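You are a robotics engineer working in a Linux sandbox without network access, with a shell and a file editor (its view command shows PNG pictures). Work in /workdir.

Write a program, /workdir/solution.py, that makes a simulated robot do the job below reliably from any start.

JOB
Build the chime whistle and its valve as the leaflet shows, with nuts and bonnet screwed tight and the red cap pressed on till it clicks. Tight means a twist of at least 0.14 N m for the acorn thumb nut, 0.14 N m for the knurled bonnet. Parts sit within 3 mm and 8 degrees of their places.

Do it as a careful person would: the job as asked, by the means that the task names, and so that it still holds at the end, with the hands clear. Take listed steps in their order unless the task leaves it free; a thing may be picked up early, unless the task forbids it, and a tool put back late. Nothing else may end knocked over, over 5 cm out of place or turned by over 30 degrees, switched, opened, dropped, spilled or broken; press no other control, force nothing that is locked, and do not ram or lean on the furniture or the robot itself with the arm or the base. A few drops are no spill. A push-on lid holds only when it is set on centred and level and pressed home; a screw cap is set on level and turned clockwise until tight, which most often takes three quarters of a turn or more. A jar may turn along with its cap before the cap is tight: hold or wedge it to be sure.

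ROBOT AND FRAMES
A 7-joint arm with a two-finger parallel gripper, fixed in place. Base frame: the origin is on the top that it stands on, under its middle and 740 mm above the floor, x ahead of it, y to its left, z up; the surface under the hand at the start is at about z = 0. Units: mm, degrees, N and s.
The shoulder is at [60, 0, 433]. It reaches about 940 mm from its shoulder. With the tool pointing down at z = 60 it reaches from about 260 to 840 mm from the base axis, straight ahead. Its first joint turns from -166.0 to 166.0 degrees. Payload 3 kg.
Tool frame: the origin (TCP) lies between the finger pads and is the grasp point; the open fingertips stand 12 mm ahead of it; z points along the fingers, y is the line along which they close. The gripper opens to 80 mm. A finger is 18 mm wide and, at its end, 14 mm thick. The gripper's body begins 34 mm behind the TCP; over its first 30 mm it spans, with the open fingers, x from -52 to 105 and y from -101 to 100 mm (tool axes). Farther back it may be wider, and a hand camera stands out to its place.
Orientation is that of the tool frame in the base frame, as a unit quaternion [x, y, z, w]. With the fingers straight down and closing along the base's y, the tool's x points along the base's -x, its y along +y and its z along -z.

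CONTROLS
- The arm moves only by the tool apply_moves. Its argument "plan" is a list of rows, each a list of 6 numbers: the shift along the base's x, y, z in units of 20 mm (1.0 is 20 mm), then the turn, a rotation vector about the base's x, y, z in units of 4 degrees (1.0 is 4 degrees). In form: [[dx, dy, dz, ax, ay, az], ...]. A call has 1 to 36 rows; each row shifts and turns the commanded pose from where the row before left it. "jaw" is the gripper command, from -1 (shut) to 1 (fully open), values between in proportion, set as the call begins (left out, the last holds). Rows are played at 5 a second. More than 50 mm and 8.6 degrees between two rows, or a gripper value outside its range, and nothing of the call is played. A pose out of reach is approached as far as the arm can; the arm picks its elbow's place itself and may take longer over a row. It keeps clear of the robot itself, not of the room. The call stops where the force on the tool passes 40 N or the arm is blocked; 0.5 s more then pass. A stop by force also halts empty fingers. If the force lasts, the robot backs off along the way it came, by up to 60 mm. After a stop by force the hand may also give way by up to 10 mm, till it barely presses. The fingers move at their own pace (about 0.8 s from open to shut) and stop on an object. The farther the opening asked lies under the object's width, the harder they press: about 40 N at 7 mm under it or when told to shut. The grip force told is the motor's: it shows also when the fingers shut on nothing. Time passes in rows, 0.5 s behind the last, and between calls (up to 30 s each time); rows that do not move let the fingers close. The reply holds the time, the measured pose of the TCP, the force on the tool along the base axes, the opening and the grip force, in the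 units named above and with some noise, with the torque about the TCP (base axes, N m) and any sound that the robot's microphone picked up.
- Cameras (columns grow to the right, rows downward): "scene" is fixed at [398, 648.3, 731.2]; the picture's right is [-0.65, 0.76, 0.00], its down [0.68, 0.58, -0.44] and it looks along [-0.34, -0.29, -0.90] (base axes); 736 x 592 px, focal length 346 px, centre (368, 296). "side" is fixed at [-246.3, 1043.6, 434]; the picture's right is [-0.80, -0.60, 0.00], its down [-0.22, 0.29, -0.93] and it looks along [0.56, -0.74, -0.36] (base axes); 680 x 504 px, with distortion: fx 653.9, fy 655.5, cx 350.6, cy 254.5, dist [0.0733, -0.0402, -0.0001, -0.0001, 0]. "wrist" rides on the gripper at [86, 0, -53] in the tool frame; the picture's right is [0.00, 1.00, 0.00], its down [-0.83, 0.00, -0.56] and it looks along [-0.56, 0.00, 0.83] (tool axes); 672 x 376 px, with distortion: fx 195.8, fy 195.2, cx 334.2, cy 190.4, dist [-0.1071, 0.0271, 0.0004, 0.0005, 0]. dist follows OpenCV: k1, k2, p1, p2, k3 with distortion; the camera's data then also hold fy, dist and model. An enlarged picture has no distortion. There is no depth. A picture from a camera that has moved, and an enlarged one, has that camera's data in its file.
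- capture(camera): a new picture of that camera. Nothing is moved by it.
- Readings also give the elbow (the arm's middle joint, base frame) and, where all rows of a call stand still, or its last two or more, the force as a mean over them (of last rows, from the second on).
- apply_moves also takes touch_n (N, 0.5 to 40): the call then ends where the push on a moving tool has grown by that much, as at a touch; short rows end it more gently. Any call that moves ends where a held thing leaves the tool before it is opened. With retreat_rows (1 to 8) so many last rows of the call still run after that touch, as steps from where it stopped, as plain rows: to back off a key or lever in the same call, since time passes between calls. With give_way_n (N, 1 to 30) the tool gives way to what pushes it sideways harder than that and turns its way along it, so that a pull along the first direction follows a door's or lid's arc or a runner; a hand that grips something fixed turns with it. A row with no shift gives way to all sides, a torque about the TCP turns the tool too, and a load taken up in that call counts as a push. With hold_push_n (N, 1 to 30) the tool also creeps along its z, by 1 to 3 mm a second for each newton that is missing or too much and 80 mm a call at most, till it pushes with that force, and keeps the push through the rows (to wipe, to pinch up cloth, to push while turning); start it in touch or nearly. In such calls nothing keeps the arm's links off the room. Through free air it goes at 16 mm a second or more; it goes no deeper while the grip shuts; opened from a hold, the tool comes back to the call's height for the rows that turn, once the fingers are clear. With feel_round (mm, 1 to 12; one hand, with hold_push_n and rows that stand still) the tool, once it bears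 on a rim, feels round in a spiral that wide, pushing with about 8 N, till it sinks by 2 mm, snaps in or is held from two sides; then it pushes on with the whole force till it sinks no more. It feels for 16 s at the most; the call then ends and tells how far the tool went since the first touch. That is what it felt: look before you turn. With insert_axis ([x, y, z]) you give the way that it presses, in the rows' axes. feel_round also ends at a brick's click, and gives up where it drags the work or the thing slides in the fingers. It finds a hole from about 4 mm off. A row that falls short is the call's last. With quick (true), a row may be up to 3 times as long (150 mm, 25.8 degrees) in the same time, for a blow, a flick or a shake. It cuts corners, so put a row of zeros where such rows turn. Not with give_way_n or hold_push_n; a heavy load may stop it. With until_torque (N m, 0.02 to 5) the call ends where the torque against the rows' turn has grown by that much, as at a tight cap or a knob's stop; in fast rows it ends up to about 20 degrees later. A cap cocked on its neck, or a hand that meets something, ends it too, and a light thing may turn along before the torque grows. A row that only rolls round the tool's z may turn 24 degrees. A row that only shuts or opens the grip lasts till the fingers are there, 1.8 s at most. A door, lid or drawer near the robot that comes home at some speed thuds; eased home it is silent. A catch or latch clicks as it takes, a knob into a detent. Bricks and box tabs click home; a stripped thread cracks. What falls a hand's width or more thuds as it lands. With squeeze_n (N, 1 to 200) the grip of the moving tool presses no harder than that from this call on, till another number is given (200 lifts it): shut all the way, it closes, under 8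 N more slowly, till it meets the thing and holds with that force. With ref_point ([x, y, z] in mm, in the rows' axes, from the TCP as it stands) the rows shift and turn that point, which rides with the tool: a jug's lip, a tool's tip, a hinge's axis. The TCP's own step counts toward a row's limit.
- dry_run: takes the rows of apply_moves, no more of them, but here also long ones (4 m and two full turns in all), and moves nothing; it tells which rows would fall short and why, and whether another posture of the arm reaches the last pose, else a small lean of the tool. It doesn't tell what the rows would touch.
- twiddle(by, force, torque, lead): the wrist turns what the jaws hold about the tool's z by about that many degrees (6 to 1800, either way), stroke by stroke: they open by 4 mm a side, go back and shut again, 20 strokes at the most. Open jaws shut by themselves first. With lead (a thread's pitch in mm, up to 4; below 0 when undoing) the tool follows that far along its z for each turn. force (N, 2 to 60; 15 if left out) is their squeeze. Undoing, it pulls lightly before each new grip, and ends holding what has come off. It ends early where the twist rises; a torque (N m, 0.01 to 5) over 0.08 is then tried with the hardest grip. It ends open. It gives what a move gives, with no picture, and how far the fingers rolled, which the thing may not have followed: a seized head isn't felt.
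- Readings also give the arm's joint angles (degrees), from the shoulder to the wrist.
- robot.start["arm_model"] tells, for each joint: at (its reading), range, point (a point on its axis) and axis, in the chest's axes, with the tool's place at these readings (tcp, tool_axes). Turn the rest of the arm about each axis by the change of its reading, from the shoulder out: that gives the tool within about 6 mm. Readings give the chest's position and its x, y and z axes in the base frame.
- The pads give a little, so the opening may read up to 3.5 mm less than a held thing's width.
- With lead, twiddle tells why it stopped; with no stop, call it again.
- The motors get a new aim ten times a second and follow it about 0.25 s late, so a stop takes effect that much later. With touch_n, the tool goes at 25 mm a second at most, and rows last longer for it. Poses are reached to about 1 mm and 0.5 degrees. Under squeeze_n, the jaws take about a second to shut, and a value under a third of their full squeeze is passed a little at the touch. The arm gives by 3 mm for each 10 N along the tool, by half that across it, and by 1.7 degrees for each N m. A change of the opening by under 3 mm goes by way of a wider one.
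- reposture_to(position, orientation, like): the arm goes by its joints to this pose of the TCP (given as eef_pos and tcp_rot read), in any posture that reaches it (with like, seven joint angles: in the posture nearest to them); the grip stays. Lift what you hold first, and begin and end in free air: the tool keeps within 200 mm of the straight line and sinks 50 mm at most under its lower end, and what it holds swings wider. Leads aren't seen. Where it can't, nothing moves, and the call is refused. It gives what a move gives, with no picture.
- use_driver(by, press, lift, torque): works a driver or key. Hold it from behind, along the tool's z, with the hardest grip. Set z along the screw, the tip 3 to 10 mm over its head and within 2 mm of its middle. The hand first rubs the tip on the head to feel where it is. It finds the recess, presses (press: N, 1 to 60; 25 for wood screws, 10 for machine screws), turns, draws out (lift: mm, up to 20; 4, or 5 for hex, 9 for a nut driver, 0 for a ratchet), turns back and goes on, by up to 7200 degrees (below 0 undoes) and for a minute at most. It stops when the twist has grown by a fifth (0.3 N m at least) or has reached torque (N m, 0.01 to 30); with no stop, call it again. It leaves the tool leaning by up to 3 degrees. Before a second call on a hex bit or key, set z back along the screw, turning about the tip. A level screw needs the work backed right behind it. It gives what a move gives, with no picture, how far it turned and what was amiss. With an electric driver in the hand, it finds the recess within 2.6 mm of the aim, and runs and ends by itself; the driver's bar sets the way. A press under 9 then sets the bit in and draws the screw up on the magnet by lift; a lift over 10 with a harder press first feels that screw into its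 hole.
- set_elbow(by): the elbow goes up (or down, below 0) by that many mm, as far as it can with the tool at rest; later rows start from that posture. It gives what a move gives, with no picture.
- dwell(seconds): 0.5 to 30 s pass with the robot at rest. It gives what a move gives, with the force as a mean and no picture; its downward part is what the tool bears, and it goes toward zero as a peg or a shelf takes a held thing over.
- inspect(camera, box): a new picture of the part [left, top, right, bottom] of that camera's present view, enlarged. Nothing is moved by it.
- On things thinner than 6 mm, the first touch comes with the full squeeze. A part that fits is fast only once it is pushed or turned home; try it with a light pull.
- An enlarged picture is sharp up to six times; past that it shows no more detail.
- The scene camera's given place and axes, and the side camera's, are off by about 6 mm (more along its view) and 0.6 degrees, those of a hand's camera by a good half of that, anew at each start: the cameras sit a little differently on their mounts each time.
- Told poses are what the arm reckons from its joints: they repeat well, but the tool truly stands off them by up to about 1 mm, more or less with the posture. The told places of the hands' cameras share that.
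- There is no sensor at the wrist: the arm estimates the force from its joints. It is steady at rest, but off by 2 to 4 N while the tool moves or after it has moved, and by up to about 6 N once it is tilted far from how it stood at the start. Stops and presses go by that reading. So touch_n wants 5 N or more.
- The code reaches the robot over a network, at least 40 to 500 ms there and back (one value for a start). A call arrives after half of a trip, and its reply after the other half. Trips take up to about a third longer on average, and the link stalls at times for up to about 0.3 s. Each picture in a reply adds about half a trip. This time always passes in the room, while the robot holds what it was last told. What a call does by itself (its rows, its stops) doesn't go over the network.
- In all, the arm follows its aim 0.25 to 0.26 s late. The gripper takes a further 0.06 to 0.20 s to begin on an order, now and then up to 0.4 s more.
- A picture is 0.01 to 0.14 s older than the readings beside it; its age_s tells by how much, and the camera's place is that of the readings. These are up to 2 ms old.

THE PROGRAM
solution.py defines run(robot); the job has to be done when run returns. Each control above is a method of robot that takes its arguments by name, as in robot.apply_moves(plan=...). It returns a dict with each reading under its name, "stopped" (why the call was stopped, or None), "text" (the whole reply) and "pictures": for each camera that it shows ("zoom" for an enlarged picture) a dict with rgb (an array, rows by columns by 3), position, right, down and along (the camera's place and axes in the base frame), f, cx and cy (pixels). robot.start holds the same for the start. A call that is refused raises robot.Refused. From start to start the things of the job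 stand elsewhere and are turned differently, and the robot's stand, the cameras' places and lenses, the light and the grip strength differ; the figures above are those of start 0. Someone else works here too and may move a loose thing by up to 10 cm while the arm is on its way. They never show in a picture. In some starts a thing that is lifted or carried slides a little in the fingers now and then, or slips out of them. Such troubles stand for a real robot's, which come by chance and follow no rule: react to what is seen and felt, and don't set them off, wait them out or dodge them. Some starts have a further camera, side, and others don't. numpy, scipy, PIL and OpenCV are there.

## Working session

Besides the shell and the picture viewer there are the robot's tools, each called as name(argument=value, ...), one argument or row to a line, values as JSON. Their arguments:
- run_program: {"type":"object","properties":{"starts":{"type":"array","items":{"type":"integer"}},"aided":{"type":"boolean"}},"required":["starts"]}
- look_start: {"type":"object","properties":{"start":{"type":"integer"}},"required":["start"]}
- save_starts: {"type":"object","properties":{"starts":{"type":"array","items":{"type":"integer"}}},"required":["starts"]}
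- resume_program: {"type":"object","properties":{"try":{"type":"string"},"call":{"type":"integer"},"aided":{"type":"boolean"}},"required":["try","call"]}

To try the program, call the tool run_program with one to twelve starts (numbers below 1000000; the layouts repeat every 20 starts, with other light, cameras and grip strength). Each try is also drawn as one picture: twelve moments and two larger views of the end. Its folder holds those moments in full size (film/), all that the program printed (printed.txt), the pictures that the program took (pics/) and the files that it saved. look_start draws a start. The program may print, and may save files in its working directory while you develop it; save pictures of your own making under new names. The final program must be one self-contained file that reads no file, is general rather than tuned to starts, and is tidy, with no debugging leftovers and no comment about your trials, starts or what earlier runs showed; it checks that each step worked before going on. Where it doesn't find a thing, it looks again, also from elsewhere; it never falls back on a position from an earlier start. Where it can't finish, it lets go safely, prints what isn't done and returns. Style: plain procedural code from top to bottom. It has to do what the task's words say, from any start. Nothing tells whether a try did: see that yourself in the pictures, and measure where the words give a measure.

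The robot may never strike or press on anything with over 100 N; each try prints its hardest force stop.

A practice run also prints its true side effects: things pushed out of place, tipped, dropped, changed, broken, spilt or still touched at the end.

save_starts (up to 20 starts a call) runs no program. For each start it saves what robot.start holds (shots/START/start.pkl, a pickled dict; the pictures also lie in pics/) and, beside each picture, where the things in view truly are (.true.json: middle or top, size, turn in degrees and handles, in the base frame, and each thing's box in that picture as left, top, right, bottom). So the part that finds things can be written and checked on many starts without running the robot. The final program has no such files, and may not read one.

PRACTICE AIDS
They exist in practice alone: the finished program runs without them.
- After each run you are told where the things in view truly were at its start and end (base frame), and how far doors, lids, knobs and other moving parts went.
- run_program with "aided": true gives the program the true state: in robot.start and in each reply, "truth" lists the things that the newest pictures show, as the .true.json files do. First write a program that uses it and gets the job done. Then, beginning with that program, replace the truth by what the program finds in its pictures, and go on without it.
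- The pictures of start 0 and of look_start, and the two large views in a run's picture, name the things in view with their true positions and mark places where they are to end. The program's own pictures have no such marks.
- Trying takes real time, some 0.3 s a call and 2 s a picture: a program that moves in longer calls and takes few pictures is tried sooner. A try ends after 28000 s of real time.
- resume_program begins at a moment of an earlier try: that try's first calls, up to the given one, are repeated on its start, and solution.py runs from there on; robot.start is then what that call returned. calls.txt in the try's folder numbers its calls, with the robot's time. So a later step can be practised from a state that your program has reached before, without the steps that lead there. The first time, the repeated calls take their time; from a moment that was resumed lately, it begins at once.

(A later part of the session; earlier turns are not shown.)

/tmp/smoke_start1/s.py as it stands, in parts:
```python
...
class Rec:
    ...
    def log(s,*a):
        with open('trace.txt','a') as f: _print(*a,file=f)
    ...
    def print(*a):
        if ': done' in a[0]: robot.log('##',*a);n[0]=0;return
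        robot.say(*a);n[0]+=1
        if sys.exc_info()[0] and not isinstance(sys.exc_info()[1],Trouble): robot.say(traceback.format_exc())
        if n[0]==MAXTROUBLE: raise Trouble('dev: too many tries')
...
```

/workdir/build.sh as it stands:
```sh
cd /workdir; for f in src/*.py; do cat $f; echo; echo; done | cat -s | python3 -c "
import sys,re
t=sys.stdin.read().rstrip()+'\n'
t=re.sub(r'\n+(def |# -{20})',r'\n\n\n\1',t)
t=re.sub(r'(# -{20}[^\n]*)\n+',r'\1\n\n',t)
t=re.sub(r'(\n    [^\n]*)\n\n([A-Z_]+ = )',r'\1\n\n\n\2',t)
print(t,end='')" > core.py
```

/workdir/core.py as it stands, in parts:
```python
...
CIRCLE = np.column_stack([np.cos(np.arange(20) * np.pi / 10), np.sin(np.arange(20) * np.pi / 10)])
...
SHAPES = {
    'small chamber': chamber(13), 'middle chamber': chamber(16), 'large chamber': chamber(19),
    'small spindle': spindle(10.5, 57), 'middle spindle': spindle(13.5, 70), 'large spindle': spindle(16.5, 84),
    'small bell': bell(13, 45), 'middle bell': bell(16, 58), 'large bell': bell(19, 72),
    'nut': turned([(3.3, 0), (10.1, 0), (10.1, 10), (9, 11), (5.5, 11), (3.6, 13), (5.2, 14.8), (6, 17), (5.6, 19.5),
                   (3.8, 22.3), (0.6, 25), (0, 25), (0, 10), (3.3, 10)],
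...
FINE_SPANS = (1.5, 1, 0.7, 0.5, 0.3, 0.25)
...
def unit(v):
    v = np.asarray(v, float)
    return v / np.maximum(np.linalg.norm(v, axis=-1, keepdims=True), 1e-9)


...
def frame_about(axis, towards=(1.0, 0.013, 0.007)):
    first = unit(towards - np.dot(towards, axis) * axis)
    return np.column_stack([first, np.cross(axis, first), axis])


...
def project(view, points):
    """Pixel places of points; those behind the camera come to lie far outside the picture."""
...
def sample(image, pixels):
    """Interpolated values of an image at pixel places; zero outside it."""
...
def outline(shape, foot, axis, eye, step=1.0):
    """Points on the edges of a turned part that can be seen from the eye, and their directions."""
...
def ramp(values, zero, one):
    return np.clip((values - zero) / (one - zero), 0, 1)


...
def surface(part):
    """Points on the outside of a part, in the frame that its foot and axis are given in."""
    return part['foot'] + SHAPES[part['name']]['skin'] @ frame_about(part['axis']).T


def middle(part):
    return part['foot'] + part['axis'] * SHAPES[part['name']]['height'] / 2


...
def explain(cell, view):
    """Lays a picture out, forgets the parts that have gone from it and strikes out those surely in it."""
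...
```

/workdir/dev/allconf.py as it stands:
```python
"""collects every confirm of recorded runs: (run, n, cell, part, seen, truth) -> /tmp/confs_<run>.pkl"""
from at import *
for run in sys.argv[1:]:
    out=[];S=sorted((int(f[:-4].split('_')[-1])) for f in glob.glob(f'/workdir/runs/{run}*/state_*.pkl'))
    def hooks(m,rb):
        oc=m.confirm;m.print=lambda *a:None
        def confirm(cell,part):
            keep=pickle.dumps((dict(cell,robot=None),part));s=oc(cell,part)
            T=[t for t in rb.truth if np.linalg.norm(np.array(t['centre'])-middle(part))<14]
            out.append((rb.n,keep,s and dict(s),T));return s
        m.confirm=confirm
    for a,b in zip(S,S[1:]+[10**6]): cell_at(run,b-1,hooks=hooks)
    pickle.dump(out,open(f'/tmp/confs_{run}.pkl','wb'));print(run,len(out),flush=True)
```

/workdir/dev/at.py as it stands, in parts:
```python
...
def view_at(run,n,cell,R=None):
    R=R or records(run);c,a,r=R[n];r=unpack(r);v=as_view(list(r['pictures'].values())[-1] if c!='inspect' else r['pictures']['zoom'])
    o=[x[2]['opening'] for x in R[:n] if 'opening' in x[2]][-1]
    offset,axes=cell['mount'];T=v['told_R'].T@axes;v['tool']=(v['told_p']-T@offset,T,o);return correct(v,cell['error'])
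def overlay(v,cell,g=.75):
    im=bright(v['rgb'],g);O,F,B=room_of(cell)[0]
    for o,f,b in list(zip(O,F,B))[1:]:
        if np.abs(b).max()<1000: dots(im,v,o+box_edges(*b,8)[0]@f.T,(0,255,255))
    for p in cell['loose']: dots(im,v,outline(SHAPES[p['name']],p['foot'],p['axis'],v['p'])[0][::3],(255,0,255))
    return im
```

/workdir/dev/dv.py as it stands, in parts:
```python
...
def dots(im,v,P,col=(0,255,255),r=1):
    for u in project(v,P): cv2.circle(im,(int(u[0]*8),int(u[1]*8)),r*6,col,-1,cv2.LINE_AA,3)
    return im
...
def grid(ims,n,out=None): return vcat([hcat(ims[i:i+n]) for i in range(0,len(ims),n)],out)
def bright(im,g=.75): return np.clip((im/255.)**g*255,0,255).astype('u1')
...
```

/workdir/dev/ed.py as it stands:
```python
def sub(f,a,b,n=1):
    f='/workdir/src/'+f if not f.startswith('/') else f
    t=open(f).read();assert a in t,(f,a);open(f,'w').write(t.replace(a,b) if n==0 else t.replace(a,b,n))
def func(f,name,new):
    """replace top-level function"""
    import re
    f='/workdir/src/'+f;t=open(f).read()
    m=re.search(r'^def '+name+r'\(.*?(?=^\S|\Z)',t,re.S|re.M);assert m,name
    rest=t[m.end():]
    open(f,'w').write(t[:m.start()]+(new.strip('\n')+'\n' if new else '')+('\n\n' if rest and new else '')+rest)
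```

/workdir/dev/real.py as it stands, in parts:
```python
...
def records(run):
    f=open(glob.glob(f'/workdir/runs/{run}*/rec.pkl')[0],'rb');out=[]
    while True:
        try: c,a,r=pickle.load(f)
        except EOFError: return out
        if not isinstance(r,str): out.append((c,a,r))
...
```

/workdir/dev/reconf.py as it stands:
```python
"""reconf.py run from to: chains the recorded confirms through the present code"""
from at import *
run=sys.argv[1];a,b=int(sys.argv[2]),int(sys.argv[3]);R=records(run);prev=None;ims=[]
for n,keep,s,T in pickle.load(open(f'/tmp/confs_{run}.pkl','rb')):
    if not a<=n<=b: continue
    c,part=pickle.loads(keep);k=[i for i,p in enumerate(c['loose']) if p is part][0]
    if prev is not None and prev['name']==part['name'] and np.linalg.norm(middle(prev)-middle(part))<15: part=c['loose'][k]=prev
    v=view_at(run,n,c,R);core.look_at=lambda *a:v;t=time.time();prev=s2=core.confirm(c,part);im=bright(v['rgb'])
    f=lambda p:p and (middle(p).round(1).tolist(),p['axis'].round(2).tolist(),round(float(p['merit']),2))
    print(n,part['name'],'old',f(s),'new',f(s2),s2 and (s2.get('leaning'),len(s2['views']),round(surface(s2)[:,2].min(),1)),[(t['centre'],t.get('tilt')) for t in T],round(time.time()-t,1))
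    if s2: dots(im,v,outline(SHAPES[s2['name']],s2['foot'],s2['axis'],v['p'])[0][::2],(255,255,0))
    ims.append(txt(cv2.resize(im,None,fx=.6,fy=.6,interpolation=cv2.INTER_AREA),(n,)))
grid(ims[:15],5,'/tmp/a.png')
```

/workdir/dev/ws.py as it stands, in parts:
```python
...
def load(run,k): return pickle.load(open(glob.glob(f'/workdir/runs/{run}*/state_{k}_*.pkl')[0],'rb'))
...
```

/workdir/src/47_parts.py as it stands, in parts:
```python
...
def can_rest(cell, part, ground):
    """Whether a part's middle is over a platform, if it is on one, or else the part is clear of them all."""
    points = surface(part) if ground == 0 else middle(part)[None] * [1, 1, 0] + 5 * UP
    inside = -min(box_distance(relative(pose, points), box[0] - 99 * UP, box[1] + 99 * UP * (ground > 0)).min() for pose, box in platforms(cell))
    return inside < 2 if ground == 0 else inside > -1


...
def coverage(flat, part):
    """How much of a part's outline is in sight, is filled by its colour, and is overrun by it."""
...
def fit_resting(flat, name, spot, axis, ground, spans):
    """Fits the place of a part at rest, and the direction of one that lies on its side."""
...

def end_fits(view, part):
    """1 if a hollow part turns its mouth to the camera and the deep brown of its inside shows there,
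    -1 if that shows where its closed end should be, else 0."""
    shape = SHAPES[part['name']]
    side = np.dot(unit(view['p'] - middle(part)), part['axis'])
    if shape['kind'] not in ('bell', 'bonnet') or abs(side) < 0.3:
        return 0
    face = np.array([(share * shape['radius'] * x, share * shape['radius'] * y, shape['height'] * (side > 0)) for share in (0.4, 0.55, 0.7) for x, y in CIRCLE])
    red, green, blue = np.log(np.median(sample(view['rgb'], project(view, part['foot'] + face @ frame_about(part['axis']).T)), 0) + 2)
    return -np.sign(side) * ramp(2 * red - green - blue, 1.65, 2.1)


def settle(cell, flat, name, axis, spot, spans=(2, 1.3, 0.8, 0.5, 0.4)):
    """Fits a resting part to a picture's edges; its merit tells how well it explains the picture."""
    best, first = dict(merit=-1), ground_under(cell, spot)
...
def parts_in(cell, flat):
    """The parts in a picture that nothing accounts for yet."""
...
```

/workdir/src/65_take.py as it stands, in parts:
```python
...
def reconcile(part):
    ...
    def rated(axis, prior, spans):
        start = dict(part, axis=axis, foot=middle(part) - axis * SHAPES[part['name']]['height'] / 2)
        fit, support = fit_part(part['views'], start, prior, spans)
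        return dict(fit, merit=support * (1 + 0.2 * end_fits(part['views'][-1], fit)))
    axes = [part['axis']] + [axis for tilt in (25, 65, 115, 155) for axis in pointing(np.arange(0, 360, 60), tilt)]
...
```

```bash
cd /workdir; cat src/30_camera.py src/55_survey.py
```

```text
# ---------------------------------------------------------------- pictures

def as_view(picture):
    """A picture with its camera: told_p and told_R as reported, p and R as corrected."""
    axes = np.array([picture['right'], picture['down'], picture['along']], float)
    u, _, vt = np.linalg.svd(axes)
    place = np.array(picture['position'], float)
    return dict(rgb=np.asarray(picture['rgb']), p=place, R=u @ vt, told_p=place, told_R=u @ vt,
                f=np.array([picture['f'], picture.get('fy', picture['f'])], float),
                c=np.array([picture['cx'], picture['cy']], float) - 0.5, dist=picture.get('dist'))


def correct(view, error):
    """Applies a mounting error (shift in mm, turn in degrees, both in the camera's axes)."""
    view['p'] = view['told_p'] + error[:3] @ view['told_R']
    view['R'] = spin(error[3:]) @ view['told_R']
    return view


def project(view, points):
    """Pixel places of points; those behind the camera come to lie far outside the picture."""
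    q = (np.asarray(points, float) - view['p']) @ view['R'].T
    xy = q[..., :2] / np.maximum(q[..., 2:], 1e-3)
    if view['dist'] is not None:
        r2 = np.minimum((xy ** 2).sum(-1, keepdims=True), 4.0)
        xy = xy * (1 + view['dist'][0] * r2 + view['dist'][1] * r2 ** 2)
    return xy * view['f'] / np.maximum(np.abs(xy * view['f']).max(-1, keepdims=True) / 2e4, 1) + view['c']


def sight(view, pixels):
    """Unit rays through pixels."""
    seen = (np.asarray(pixels, float) - view['c']) / view['f']
    xy = seen
    if view['dist'] is not None:
        for _ in range(12):
            r2 = np.minimum((xy ** 2).sum(-1, keepdims=True), 4.0)
            xy = seen / (1 + view['dist'][0] * r2 + view['dist'][1] * r2 ** 2)
    return unit(xy @ view['R'][:2] + view['R'][2])


def at_height(view, pixels, z):
    rays = sight(view, pixels)
    return view['p'] + rays * ((z - view['p'][2]) / np.minimum(rays[..., 2:], -1e-3))


def in_picture(view, pixels, border=0):
    height, width = view['rgb'].shape[:2]
    return np.all((pixels >= border) & (pixels <= [width - 1 - border, height - 1 - border]), -1)


def sample(image, pixels):
    """Interpolated values of an image at pixel places; zero outside it."""
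    flat = pixels.reshape(-1, 2).astype(np.float32)
    count = len(flat)
    flat = np.vstack([flat, np.zeros((-count % 512 + 512, 2), np.float32)]).reshape(-1, 512, 2)
    values = cv2.remap(image, flat, None, cv2.INTER_LINEAR)
    return values.reshape((-1,) + image.shape[2:])[:count].reshape(pixels.shape[:-1] + image.shape[2:])


def gradients(view):
    """Colour gradients in which changes of hue count for more than changes of brightness."""
    if 'gradients' not in view:
        log = np.log(cv2.GaussianBlur(view['rgb'].astype(np.float32), (0, 0), 1.2) + 12)
        tone = np.dstack([0.6 * log.mean(2), 1.5 * (log[..., 0] - log[..., 1]), log[..., 2] - log[..., :2].mean(2)])
        view['gradients'] = [cv2.Sobel(tone, cv2.CV_32F, dx, 1 - dx, scale=0.125) for dx in (1, 0)]
    return view['gradients']


# ---------------------------------------------------------------- fitting models to edges

def outline(shape, foot, axis, eye, step=1.0):
    """Points on the edges of a turned part that can be seen from the eye, and their directions."""
    frame = frame_about(axis, eye - foot + 1e-6)
    far, _, high = (eye - foot) @ frame
    profile, normal = shape['profile'], shape['normal']
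    points, tangents = [], []
    for k, (r, h) in enumerate(profile):
        phi = np.linspace(0, 2 * np.pi, max(12, int(2 * np.pi * r / step)), endpoint=False)
        facing = [n[0] * (far * np.cos(phi) - r) + n[1] * (high - h) > 0 for n in (normal[k - 1], normal[k])]
        phi = phi[(facing[0] | facing[1]) if shape['sharp'][k] else (facing[0] != facing[1]) & (r > 0.5)]
        points.append(np.column_stack([r * np.cos(phi), r * np.sin(phi), np.full(len(phi), h)]))
        tangents.append(np.column_stack([-np.sin(phi), np.cos(phi), 0 * phi]))
        dr, dh = profile[(k + 1) % len(profile)] - profile[k]
        cosine = (r * normal[k, 0] - normal[k, 1] * (high - h)) / (far * normal[k, 0] + 1e-9)
        if dh > 0 and abs(cosine) < 1:
            count = max(1, int(np.hypot(dr, dh) / step))
            share = (np.arange(count)[:, None] + 0.5) / count
            for sine in (np.sqrt(1 - cosine ** 2), -np.sqrt(1 - cosine ** 2)):
                way = np.array([dr * cosine, dr * sine, dh])
                points.append([r * cosine, r * sine, h] + share * way)
                tangents.append(np.tile(unit(way), (count, 1)))
    points, tangents = np.vstack(points), np.vstack(tangents)
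    reach = np.arange(0.8, np.hypot(2 * shape['radius'], shape['height']), 0.7)
    path = points[:, None] + unit([far, 0, high] - points)[:, None] * reach[:, None]
    rows = np.clip(np.rint(path[..., 2] * 10 + 1).astype(int), 0, shape['solid'].shape[0] - 1)
    columns = np.minimum(np.rint(np.hypot(path[..., 0], path[..., 1]) * 10).astype(int), shape['solid'].shape[1] - 1)
    clear = ~shape['solid'][rows, columns].any(1)
    return foot + points[clear] @ frame.T, tangents[clear] @ frame.T


def edge_profiles(view, points, tangents, span):
    """Edge strength across model edges, span mm to either side of each."""
    pixels = project(view, points)
    along = unit(project(view, points + 0.2 * tangents) - pixels)
    across = along[:, ::-1] * [1, -1]
    scale = view['f'][0] / np.median((points - view['p']) @ view['R'][2])
    offsets = np.arange(-int(span * scale) - 3, int(span * scale) + 4, 1.0)
    spots = pixels[:, None] + offsets[:, None] * across[:, None]
    slope = 0
    for slide in (-2, 0, 2):
        gx, gy = (sample(g, spots + slide * along[:, None]) for g in gradients(view))
        slope = slope + gx * across[:, None, :1] + gy * across[:, None, 1:]
    strength = np.linalg.norm(slope, axis=2) / 3 * in_picture(view, spots, 3)
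    return pixels, across, offsets, strength, scale


def fit_edges(views, model, start, prior, spans, keep=None):
    """Fits parameters so that the model's edges lie on the pictures' edges.

    model(view, values) gives visible edge points, their directions and a function that projects
    those points for other values. prior holds how far each value may be expected to stray from
    start; spans are the search widths in mm, round by round. Gives the values, the share of the
    model's edges that found support, and the values' standard errors."""
    values, prior = np.array(start, float), np.array(prior, float)
    support, normal = 0.0, np.diag(prior ** -2)
    for span in spans:
        rows = []
        for view in views:
            points, tangents, reproject = model(view, values)
            use = in_picture(view, project(view, points), 4) & ~behind_hand(view, points)
            for pose, box in view.get('screens', ()):
                use &= ~crosses_box(relative(pose, points), relative(pose, view['p']), box[0] + 0.7, box[1] - 0.7)
            if keep is not None:
                use &= keep(view, points)
            if use.sum() < 8:
                continue
            pixels, across, offsets, strength, scale = edge_profiles(view, points[use], tangents[use], 2 * span)
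            left, middle, right = strength[:, :-2], strength[:, 1:-1], strength[:, 2:]
            peak = (middle > left) & (middle >= right)
            where = offsets[1:-1] + 0.5 * np.clip((right - left) / np.maximum(2 * middle - left - right, 1e-6), -1, 1)
            worth = peak * middle ** 2 / (middle ** 2 + EDGE_CONTRAST ** 2)
            jacobian = np.stack([((reproject(values + 0.01 * e)[use] - pixels) * across).sum(1) / 0.01
                                 for e in np.eye(len(values))], 1)
            rows.append((jacobian / scale, where / scale, worth, np.full(len(pixels), np.hypot(span, 0.7 / scale))))
        if not rows:
            return values, 0.0, prior
        change = np.zeros(len(values))
        for _ in range(5):
            normal, pull, found = np.diag(prior ** -2), (start - values) / prior ** 2, []
            for jacobian, where, worth, width in rows:
                vote = worth * np.exp(-0.5 * ((where - (jacobian @ change)[:, None]) / width[:, None]) ** 2)
                found.append(vote.max(1))
                vote = vote / (vote.sum(1, keepdims=True) + 0.3) / (8 * width[:, None] ** 2)
                normal += jacobian.T @ (jacobian * vote.sum(1)[:, None])
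                pull += jacobian.T @ (vote * where).sum(1)
            change = np.linalg.solve(normal, pull)
        values = values + change
        support = np.concatenate(found).mean()
    return values, support, np.sqrt(np.diag(np.linalg.inv(normal)))


def behind_hand(view, points):
    """Whether the fingers or the gripper's body hide points in a picture from the wrist."""
    hidden = np.zeros(points.shape[:-1], bool)
    if 'tool' in view:
        p, R, opening = view['tool']
        local, eye = (points - p) @ R, (view['p'] - p) @ R
        for low, high in hand_boxes(opening)[:7]:
            hidden |= crosses_box(local, eye, low - 0.7, high + 0.7)
    return hidden


def paint(view, image, points, value):
    """Fills the outline of a convex body, or of as much of it as lies before the camera."""
    depth = (points - view['p']) @ view['R'][2] - 8
    a, b = np.nonzero((depth[:, None] > 0) & (depth < 0))
    points = np.vstack([points[depth > 0], points[a] + (points[b] - points[a]) * (depth[a] / (depth[a] - depth[b]))[:, None]])
    if len(points):
        cv2.fillConvexPoly(image, cv2.convexHull(np.rint(project(view, points)).astype(np.int32)), value)


def uncovered(view):
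    """A mask of the pixels that do not show the hand."""
    if 'uncovered' not in view:
        view['uncovered'] = np.ones(view['rgb'].shape[:2], np.float32)
        p, R, opening = view['tool']
        for low, high in hand_boxes(opening)[:7]:
            paint(view, view['uncovered'], p + box_edges(low - 1.5, high + 1.5, 10)[0] @ R.T, 0)
    return view['uncovered']


def part_model(shape, pose_of, step=1.0):
    """The edge model of a turned part whose foot and axis are pose_of(values)."""
    def model(view, values):
        foot, axis = pose_of(values)
        points, tangents = outline(shape, foot, axis, view['p'], step)

        def reproject(other):
            new_foot, new_axis = pose_of(other)
            return project(view, new_foot + (points - foot) + np.cross(np.cross(axis, new_axis), points - foot))
        return points, tangents, reproject
    return model


def best_shift(view, points, tangents, span):
    """The shift across the line of sight, of up to span mm, that lays edges best on the picture."""
    use = in_picture(view, project(view, points), 4) & ~behind_hand(view, points)
    if use.sum() < 8:
        return np.zeros(3)
    points = points[use]
    pixels = project(view, points)
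    across = unit(project(view, points + 0.2 * tangents[use]) - pixels)[:, ::-1] * [1, -1]
    scale = view['f'][0] / np.median((points - view['p']) @ view['R'][2])
    steps = np.arange(-span * scale, span * scale + 1, max(1.5, span * scale / 24))
    shifts = np.stack(np.meshgrid(steps, steps), -1).reshape(-1, 2)
    every = max(1, len(pixels) // 200)
    gx, gy = (sample(g, pixels[::every] + shifts[:, None]) for g in gradients(view))
    strength = ((gx * across[::every, :1] + gy * across[::every, 1:]) ** 2).sum(2)
    other = ((gx * across[::every, 1:] - gy * across[::every, :1]) ** 2).sum(2)
    score = (strength / (strength + 3 * other + EDGE_CONTRAST ** 2)).mean(1)
    return shifts[score.argmax()] / scale @ view['R'][:2]
# ---------------------------------------------------------------- surveying the table

def look_around(cell, azimuths, reach):
    """Wide pictures from high above the table."""
    views = []
    for azimuth in sorted(azimuths, reverse=heading(cell['p'] - SHOULDER) > 0):
        p, R = SHOULDER * [1, 1, 0] + turn(2, azimuth) @ [reach, 0, 430], tool_frame(azimuth + 180, 14)
        swing(cell, posture_for(room_of(cell), p, R, cell['joints'])[0])
        views.append(photograph(cell))
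    return views


def manifold_points(cell):
    return placed(cell['manifold'], np.vstack([corners(*PLATE), list(STUDS.values())]))


def calibrate(cell):
    """Measures the manifold from several sides, and with it how the camera sits on the hand."""
    pose, room, views = cell['manifold'], room_of(cell), []
    outline_points = np.vstack([manifold_points(cell), placed(pose, [(92, 0, 140)])])
    for side, along in ((90, 0), (180, -70), (180, 70), (270, 0))[::1 if cell['joints'][6] < -45 else -1]:
        R = tool_frame(heading(pose - SHOULDER) + side)
        for z in (205, 245, 290):
            p = placed(pose, [along, 0, z]) + 15 * R[:, 0]
            found = posture_for(room, p, R, cell['joints'])
            if found and hand_clearance(room, p, R, 80) > 22:
                travel(cell, p, R, found[0])
                views.append(look_at(cell, outline_points, 14))
                break
    fits = [fit_manifold(cell, views, pose + [0, 0, flip], [6, 6, 3, 0.01, 3, 3, 8, 0.4, 0.4, 0.4], [10, 8, 6, 4, 3, 2, 1.5, 1, 0.7, 0.5, 0.4])
            for flip in (0, 180)]
    values, support, _ = max(fits, key=lambda fit: fit[1])
    if support < 0.45:
        raise Trouble('the manifold could not be measured')
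    cell['manifold'], cell['error'] = values[:3], values[4:]


def survey_furniture(cell):
    """Finds the manifold, the leaflet, the wall and the boards."""
    views = []
    for azimuths, reach in (((-60, 0, 60), 350), ((-90, -30, 30, 90), 400)):
        views += look_around(cell, azimuths, reach)
        cell['green'] = table_colour(views)
        cell['manifold'] = find_manifold(cell, views, near(SHOULDER, 850), 0.7)
        if cell['manifold'] is not None:
            break
    else:
        raise Trouble('the manifold was not found')
    find_furniture(cell, views)
    calibrate(cell)
    for view in views:
        correct(view, cell['error'])
    find_furniture(cell, views)
    cell['boards'] = [fit_board(views, board, [8, 8, 3], [8, 5, 3, 2, 1.5]) for board in cell['boards']]
    return views


def specks(cell, views):
    """A map of where wide pictures show small things of the parts' colours."""
    tint = np.minimum(sum(from_above(cell, views, colour, 15) for colour in COLOURS), 1)
    beside = box_distance(relative(cell['manifold'], np.dstack([MAP, np.zeros(MAP.shape[:2])])), *PLATE) > 12
    return (0.02 + cv2.morphologyEx(tint, cv2.MORPH_TOPHAT, disc(13)) * cv2.erode(cell['table'], disc(7))) * beside


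def in_sight(room, spot, eye):
    """Whether neither the furniture nor the robot's own column stands between a spot and the eye."""
    ray = spot + np.linspace(0.12, 0.9, 24)[:, None] * (eye - spot)
    return block_distance(room, ray).min() > 3 and np.linalg.norm((ray - SHOULDER)[:, :2], axis=1).min() > 110


def stand_over(cell, spot, distance):
    """Brings the camera to look aslant at a spot, from a side that it has not yet been seen from."""
    room, ways = room_of(cell), []
    earlier = [eye - spot for target, eye in cell['looks'] if np.linalg.norm(target - spot) < 130]
    for azimuth in heading(spot - SHOULDER) + np.arange(0, 360, 30):
        for slant in (28, 15, 42):
            R, eye = tool_frame(azimuth, 18 - slant), spot + distance * pointing(azimuth, slant)
            p = eye - R @ cell['mount'][0]
            if in_sight(room, spot, eye) and hand_clearance(room, p, R, 80) > 20:
                found = posture_for(room, p, R, cell['joints'], 0.006)
                if found and found[1] < 12:
                    repeats = sum(3 * np.exp(-angle_between(eye - spot, other) / 25) for other in earlier)
                    ways.append((found[1] + abs(slant - 28) / 12 + repeats, p, R, found[0]))
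    for _, p, R, posture in sorted(ways, key=lambda way: way[0])[:4]:
        try:
            travel(cell, p, R, posture, rest=0)
        except NoWay:
            continue
        cell['looks'].append((spot, p + R @ cell['mount'][0]))
        return True
    return False


def merge(cell, part):
    """Enters a newly seen part, unless one that was seen better stands in its place."""
    rivals = [other for other in cell['loose'] if overlap(part, other)]
    if all(other['merit'] < part['merit'] for other in rivals):
        cell['loose'] = [other for other in cell['loose'] if not overlap(part, other)] + [part]


def overlap(part, other):
    cores = [thing['foot'] + np.linspace(0.15, 0.85, 7)[:, None] * SHAPES[thing['name']]['height'] * thing['axis'] for thing in (part, other)]
    return cdist(*cores).min() < 0.33 * sum(SHAPES[thing['name']]['grips'][0][1] for thing in (part, other)) + 2


def explain(cell, view):
    """Lays a picture out, forgets the parts that have gone from it and strikes out those surely in it."""
    cell['boards'] = [fit_board([view], board, [3, 3, 0.3], [3, 2, 1.5, 1]) for board in cell['boards']]
    flat, kept = flatten(cell, view), []
    for part in cell['loose']:
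        seen, filled, _ = coverage(flat, part) if in_picture(view, project(view, middle(part)), -150) else (0, 1, 0)
        if seen < 0.7 or filled > 0.55 * SHAPES[part['name']]['filled']:
            kept += [part]
    cell['loose'], flat['shown'] = kept, flat['known']
    for part in kept:
        if part['merit'] > SURE and in_picture(view, project(view, middle(part)), -150):
            account_for(flat, part)
    return flat


def examine(cell, box):
    """Looks at a part of the camera's field, and closely at whatever is new there. Gives a map of what was seen."""
    flat = explain(cell, photograph(cell, box))
    for colour in COLOURS:
        for blob in blobs(flat, colour)[:9]:
            if (blob * flat['known']).sum() > 0.5 * blob.sum():
                spots = flat['origin'] + np.argwhere(blob)[::5, ::-1]
                close = explain(cell, look_at(cell, np.column_stack([spots, np.zeros(len(spots))]), 30))
                for part in parts_in(cell, close):
                    if part['seen'] > 0.6:
                        merge(cell, part)
                    if part['seen'] > 0.85:
                        account_for(flat, part)
    return sample(cv2.blur(flat['shown'], (31, 31)), MAP - flat['origin'])


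def missing(cell, names):
    """Whether any part of these names is still to be found. Where one is, doubles become doubtful."""
    known = [part['name'] for part in cell['built'] + [part for part in cell['loose'] if part['merit'] > SURE]]
    spare = {name: known.count(name) - sum(step['name'] == name for step in STEPS) for name in SHAPES}
    if all(spare[name] >= 0 for name in names):
        return False
    for part in cell['loose']:
        if spare[part['name']] > 0:
            part['merit'] = min(part['merit'], SURE)
    return True


def search(cell, names, interest, looks):
    """Looks over the table, where it is of most interest first, until the named parts are accounted for."""
    table = cell['table'] * near(SHOULDER, 900) * ~near(SHOULDER, 110)
    interest, first = interest * table, len(cell['looks'])
    for _ in range(looks):
        if not missing(cell, names):
            return
        worth = cv2.GaussianBlur(interest, (0, 0), 80 / MAP_STEP) * table
        doubt = 0.6 * worth.max()
        for part in cell['loose']:
            tries = sum(np.linalg.norm(spot - part['foot']) < 60 for spot, _ in cell['looks'][first:])
            worth += (SURE - 0.2 < part['merit'] <= SURE) * doubt * 0.4 ** tries * near(part['foot'], 8)
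        spot = np.append(MAP.reshape(-1, 2)[worth.argmax()], 15)
        try:
            seen = examine(cell, TILE) if stand_over(cell, spot, 350) else 0
        except SETBACKS as trouble:
            print(f'While searching: {trouble}')
            seen = 0
        interest = interest * (1 - 0.9 * seen) * (1 - 0.5 * near(spot, 100))
```

```bash
cd /workdir; ls /tmp/confs_*; (timeout 560 dev/py dev/allconf.py 029_start239 029_start246 > /tmp/ac1.log 2>&1 &) ; timeout 560 dev/py dev/allconf.py 029_start233 029_start249 029_start253 029_start243; cat /tmp/ac1.log
```

```text
/tmp/confs_028_start221.pkl
/tmp/confs_028_start228.pkl
/tmp/confs_028_start233.pkl
/tmp/confs_028_start236.pkl
/tmp/confs_028_start237.pkl
/tmp/confs_028_start238.pkl
/tmp/confs_028_start239.pkl
/tmp/confs_028_start246.pkl
029_start233 18
029_start249 19
029_start253 22
029_start243 16
```

```bash
cd /workdir; (timeout 560 dev/py dev/allconf.py 027_start207 027_start208 027_start209 027_start210 026_start203 026_start204 029_start237 > /tmp/ac2.log 2>&1 &) ; timeout 560 dev/py dev/allconf.py 027_start212 027_start214 027_start215 027_start226 026_start205 026_start206 029_start257; cat /tmp/ac1.log /tmp/ac2.log
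```

```text
027_start212 16
027_start214 19
027_start215 18
027_start226 0
026_start205 17
DIVERGED 544 apply_moves reposture_to
029_start239 53
027_start207 22
```

```bash
cd /workdir; sleep 100; cat /tmp/ac1.log /tmp/ac2.log; cat > dev/ends.py <<'E'
from at import *
out=[]
for f in sorted(glob.glob('/tmp/confs_*.pkl')):
    run=f[11:-4];R=None;cnt=0
    for n,keep,s,T in pickle.load(open(f,'rb')):
        c,part=pickle.loads(keep)
        s=s or part
        if SHAPES[s['name']]['kind'] not in('bell','bonnet'): continue
        up=s['axis'][2]>.99
        if up and np.random.rand()>.25: continue
        cnt+=not up
        if cnt>8 and not up: continue
        R=R or records(run);v=view_at(run,n,c,R);shape=SHAPES[s['name']]
        side=np.dot(unit(v['p']-middle(s)),s['axis'])
        if abs(side)<.3: continue
        def ring(shares):
            face=np.array([(sh*shape['radius']*x,sh*shape['radius']*y,shape['height']*(side>0)) for sh in shares for x,y in CIRCLE])
            return np.log(np.median(sample(v['rgb'],project(v,s['foot']+face@frame_about(s['axis']).T)),0)+2)
        a=ring((.4,.55,.7));b=ring((.93,.95))
        sk=surface(s);nrm=sk-s['foot'];nrm-=np.outer(nrm@s['axis'],s['axis']);sk=sk[(unit(nrm)*unit(v['p']-sk)).sum(1)>.2]
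        body=np.log(np.median(sample(v['rgb'],project(v,sk)),0)+2) if len(sk) else b
        px=project(v,middle(s)).astype(int);w=int(v['f'][0]*shape['height']*.75/np.linalg.norm(v['p']-middle(s)))
        im=cv2.resize(cv2.getRectSubPix(bright(v['rgb']),(2*w,2*w),tuple(map(float,px))),(200,200),interpolation=cv2.INTER_AREA)
        t=f"{2*a[0]-a[1]-a[2]:.2f} {a.mean()-b.mean():.2f} {a.mean()-body.mean():.2f}"
        cv2.putText(im,t,(2,16),0,.55,(255,255,255),2);cv2.putText(im,f"{run[1:3]}/{run[9:]}:{n} {'top' if side>0 else 'MOUTH'}",(2,194),0,.5,(0,255,255),1)
        out.append((2*a[0]-a[1]-a[2],im))
out.sort(key=lambda o:-o[0]);print(len(out));grid([o[1] for o in out[:60]],10,'/tmp/a.png')
E
dev/py dev/ends.py
```

```text
DIVERGED 544 apply_moves reposture_to
029_start239 53
027_start207 22
32
```

View /tmp/a.png

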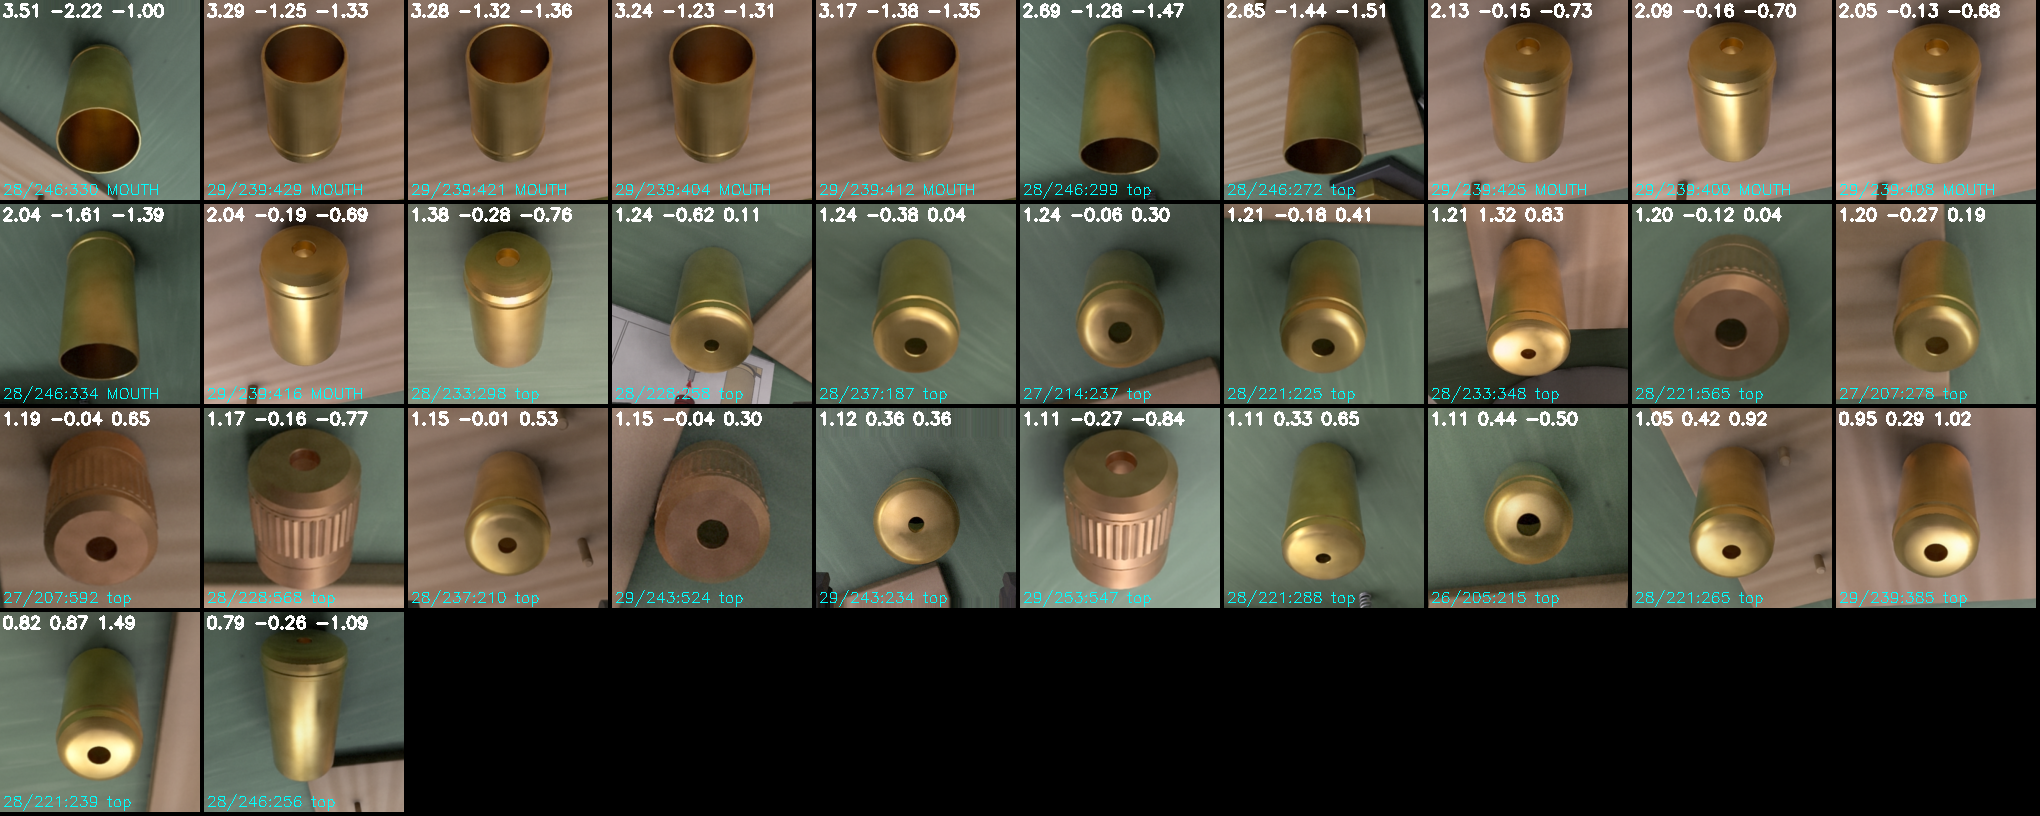

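```bash
cd /workdir; pkill -f allconf; cat > /tmp/e.py <<'E'
from ed import *
func('47_parts.py','end_fits','''def end_fits(view, part):
    """1 if a hollow part turns its mouth to the camera and its inside shows there, deep brown and darker
    than the rim; -1 if that shows where its closed end should be, else 0."""
    shape = SHAPES[part['name']]
    side = np.dot(unit(view['p'] - middle(part)), part['axis'])
    if shape['kind'] not in ('bell', 'bonnet') or abs(side) < 0.3:
        return 0

    def tone(shares):
        face = np.array([(share * shape['radius'] * x, share * shape['radius'] * y, shape['height'] * (side > 0)) for share in shares for x, y in CIRCLE])
        return np.log(np.median(sample(view['rgb'], project(view, part['foot'] + face @ frame_about(part['axis']).T)), 0) + 2)
    inner, rim = tone((0.4, 0.55, 0.7)), tone((0.93, 0.95))
    return -np.sign(side) * ramp(np.dot(inner, (2, -1, -1)) + np.mean(rim - inner), 2.6, 3.2)
''')
sub('65_take.py',"end_fits(part['views'][-1], fit)))","np.mean([end_fits(view, fit) for view in part['views']])))")
E
dev/py /tmp/e.py; sh build.sh; dev/py dev/reconf.py 029_start239 400 420; cat > /tmp/d.py <<'E'
from at import *
run='029_start233';R=records(run);ims=[]
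for n,keep,s,T in pickle.load(open(f'/tmp/confs_{run}.pkl','rb')):
    if n not in (195,204,214,237,240,269): continue
    c,part=pickle.loads(keep);v=view_at(run,n,c,R)
    c['loose']=[o for o in c['loose'] if o is not part]
    flat=explain(c,v)
    e=settle(c,flat,part['name'],part['axis'],middle(part)*[1,1,0],(3,2)+FINE_SPANS[:5])
    f,sup=fit_resting(flat,part['name'],middle(part)*[1,1,0],part['axis'],10,(3,2)+FINE_SPANS[:5])
    print(n,middle(e).round(1),e['axis'].round(2),round(e['likeness'],2),round(e['seen'],2),np.round(coverage(flat,e),2),round(sup,2),can_rest(c,e,10),[(p['name'],round(p['merit'],2)) for p in flat['parts']],[(p['name'],round(p['merit'],2),round(p['seen'],2)) for p in parts_in(c,dict(flat))])
    im=overlay(v,c);dots(im,v,outline(SHAPES[e['name']],e['foot'],e['axis'],v['p'])[0][::2],(255,255,0));ims.append(txt(im,(n,)))
grid(ims,3,'/tmp/a.png')
E
dev/py /tmp/d.py
```

```text
400 small bell old ([280.0, 641.4, 23.4], [-0.59, -0.81, 0.0], 0.65) new ([281.6, 643.3, 23.4], [0.6, 0.8, 0.0], 0.73) (None, 1, np.float64(10.0)) [([281.0, 644.0, 23.0], 90)] 2.1
404 small bell old ([282.3, 643.4, 23.3], [0.59, 0.81, 0.01], 0.76) new ([282.3, 643.5, 23.5], [0.6, 0.8, -0.0], 0.81) (None, 2, np.float64(10.0)) [([281.0, 644.0, 23.0], 90)] 7.5
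408 small bell old ([280.6, 641.9, 23.3], [-0.6, -0.8, 0.0], 0.66) new ([281.7, 643.3, 23.4], [0.6, 0.8, 0.0], 0.73) (None, 3, np.float64(10.0)) [([281.0, 644.0, 23.0], 90)] 10.6
412 small bell old ([282.0, 643.4, 23.4], [0.6, 0.8, -0.0], 0.84) new ([282.0, 643.4, 23.5], [0.6, 0.8, -0.0], 0.81) (None, 3, np.float64(10.0)) [([281.0, 644.0, 23.0], 90)] 8.1
416 small bell old ([279.7, 641.3, 23.4], [-0.59, -0.81, -0.0], 0.65) new ([281.5, 643.4, 23.4], [0.6, 0.8, 0.02], 0.73) (None, 3, np.float64(10.0)) [([281.0, 644.0, 23.0], 90)] 8.1
195 [ 412.4 -225.8   22.4] [-0.21 -0.97 -0.14] 0.61 0.84 [0.84 0.94 0.01] 0.67 True [('middle bell', np.float64(0.6))] [('middle spindle', np.float64(0.67), np.float32(0.97))]
204 [ 412.  -225.7   22.7] [-0.22 -0.97 -0.15] 0.4 0.67 [0.67 0.88 0.04] 0.46 True [('middle bell', np.float64(0.6))] [('large spindle', np.float64(0.39), np.float32(0.67))]
214 [ 412.  -226.    23.1] [-0.2  -0.97 -0.16] 0.42 0.68 [0.68 0.87 0.03] 0.49 True [('middle bell', np.float64(0.6))] [('large spindle', np.float64(0.43), np.float32(0.69))]
237 [ 397.7 -228.1   23.1] [ 0.06 -0.99 -0.16] 0.47 0.74 [0.74 0.91 0.03] 0.53 True [('middle bell', np.float64(0.6))] [('middle spindle', np.float64(0.32), np.float32(0.73))]
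240 [ 396.4 -228.    22.4] [ 0.03 -0.99 -0.14] 0.64 0.65 [0.65 0.92 0.02] 0.71 True [('middle bell', np.float64(0.6))] [('small spindle', np.float64(0.66), np.float32(0.9))]
269 [ 400.4 -227.3   22.1] [ 0.04 -0.99 -0.14] 0.38 0.73 [0.73 0.89 0.11] 0.47 True [('middle bell', np.float64(0.6))] [('middle spindle', np.float64(0.58), np.float32(0.81))]
```

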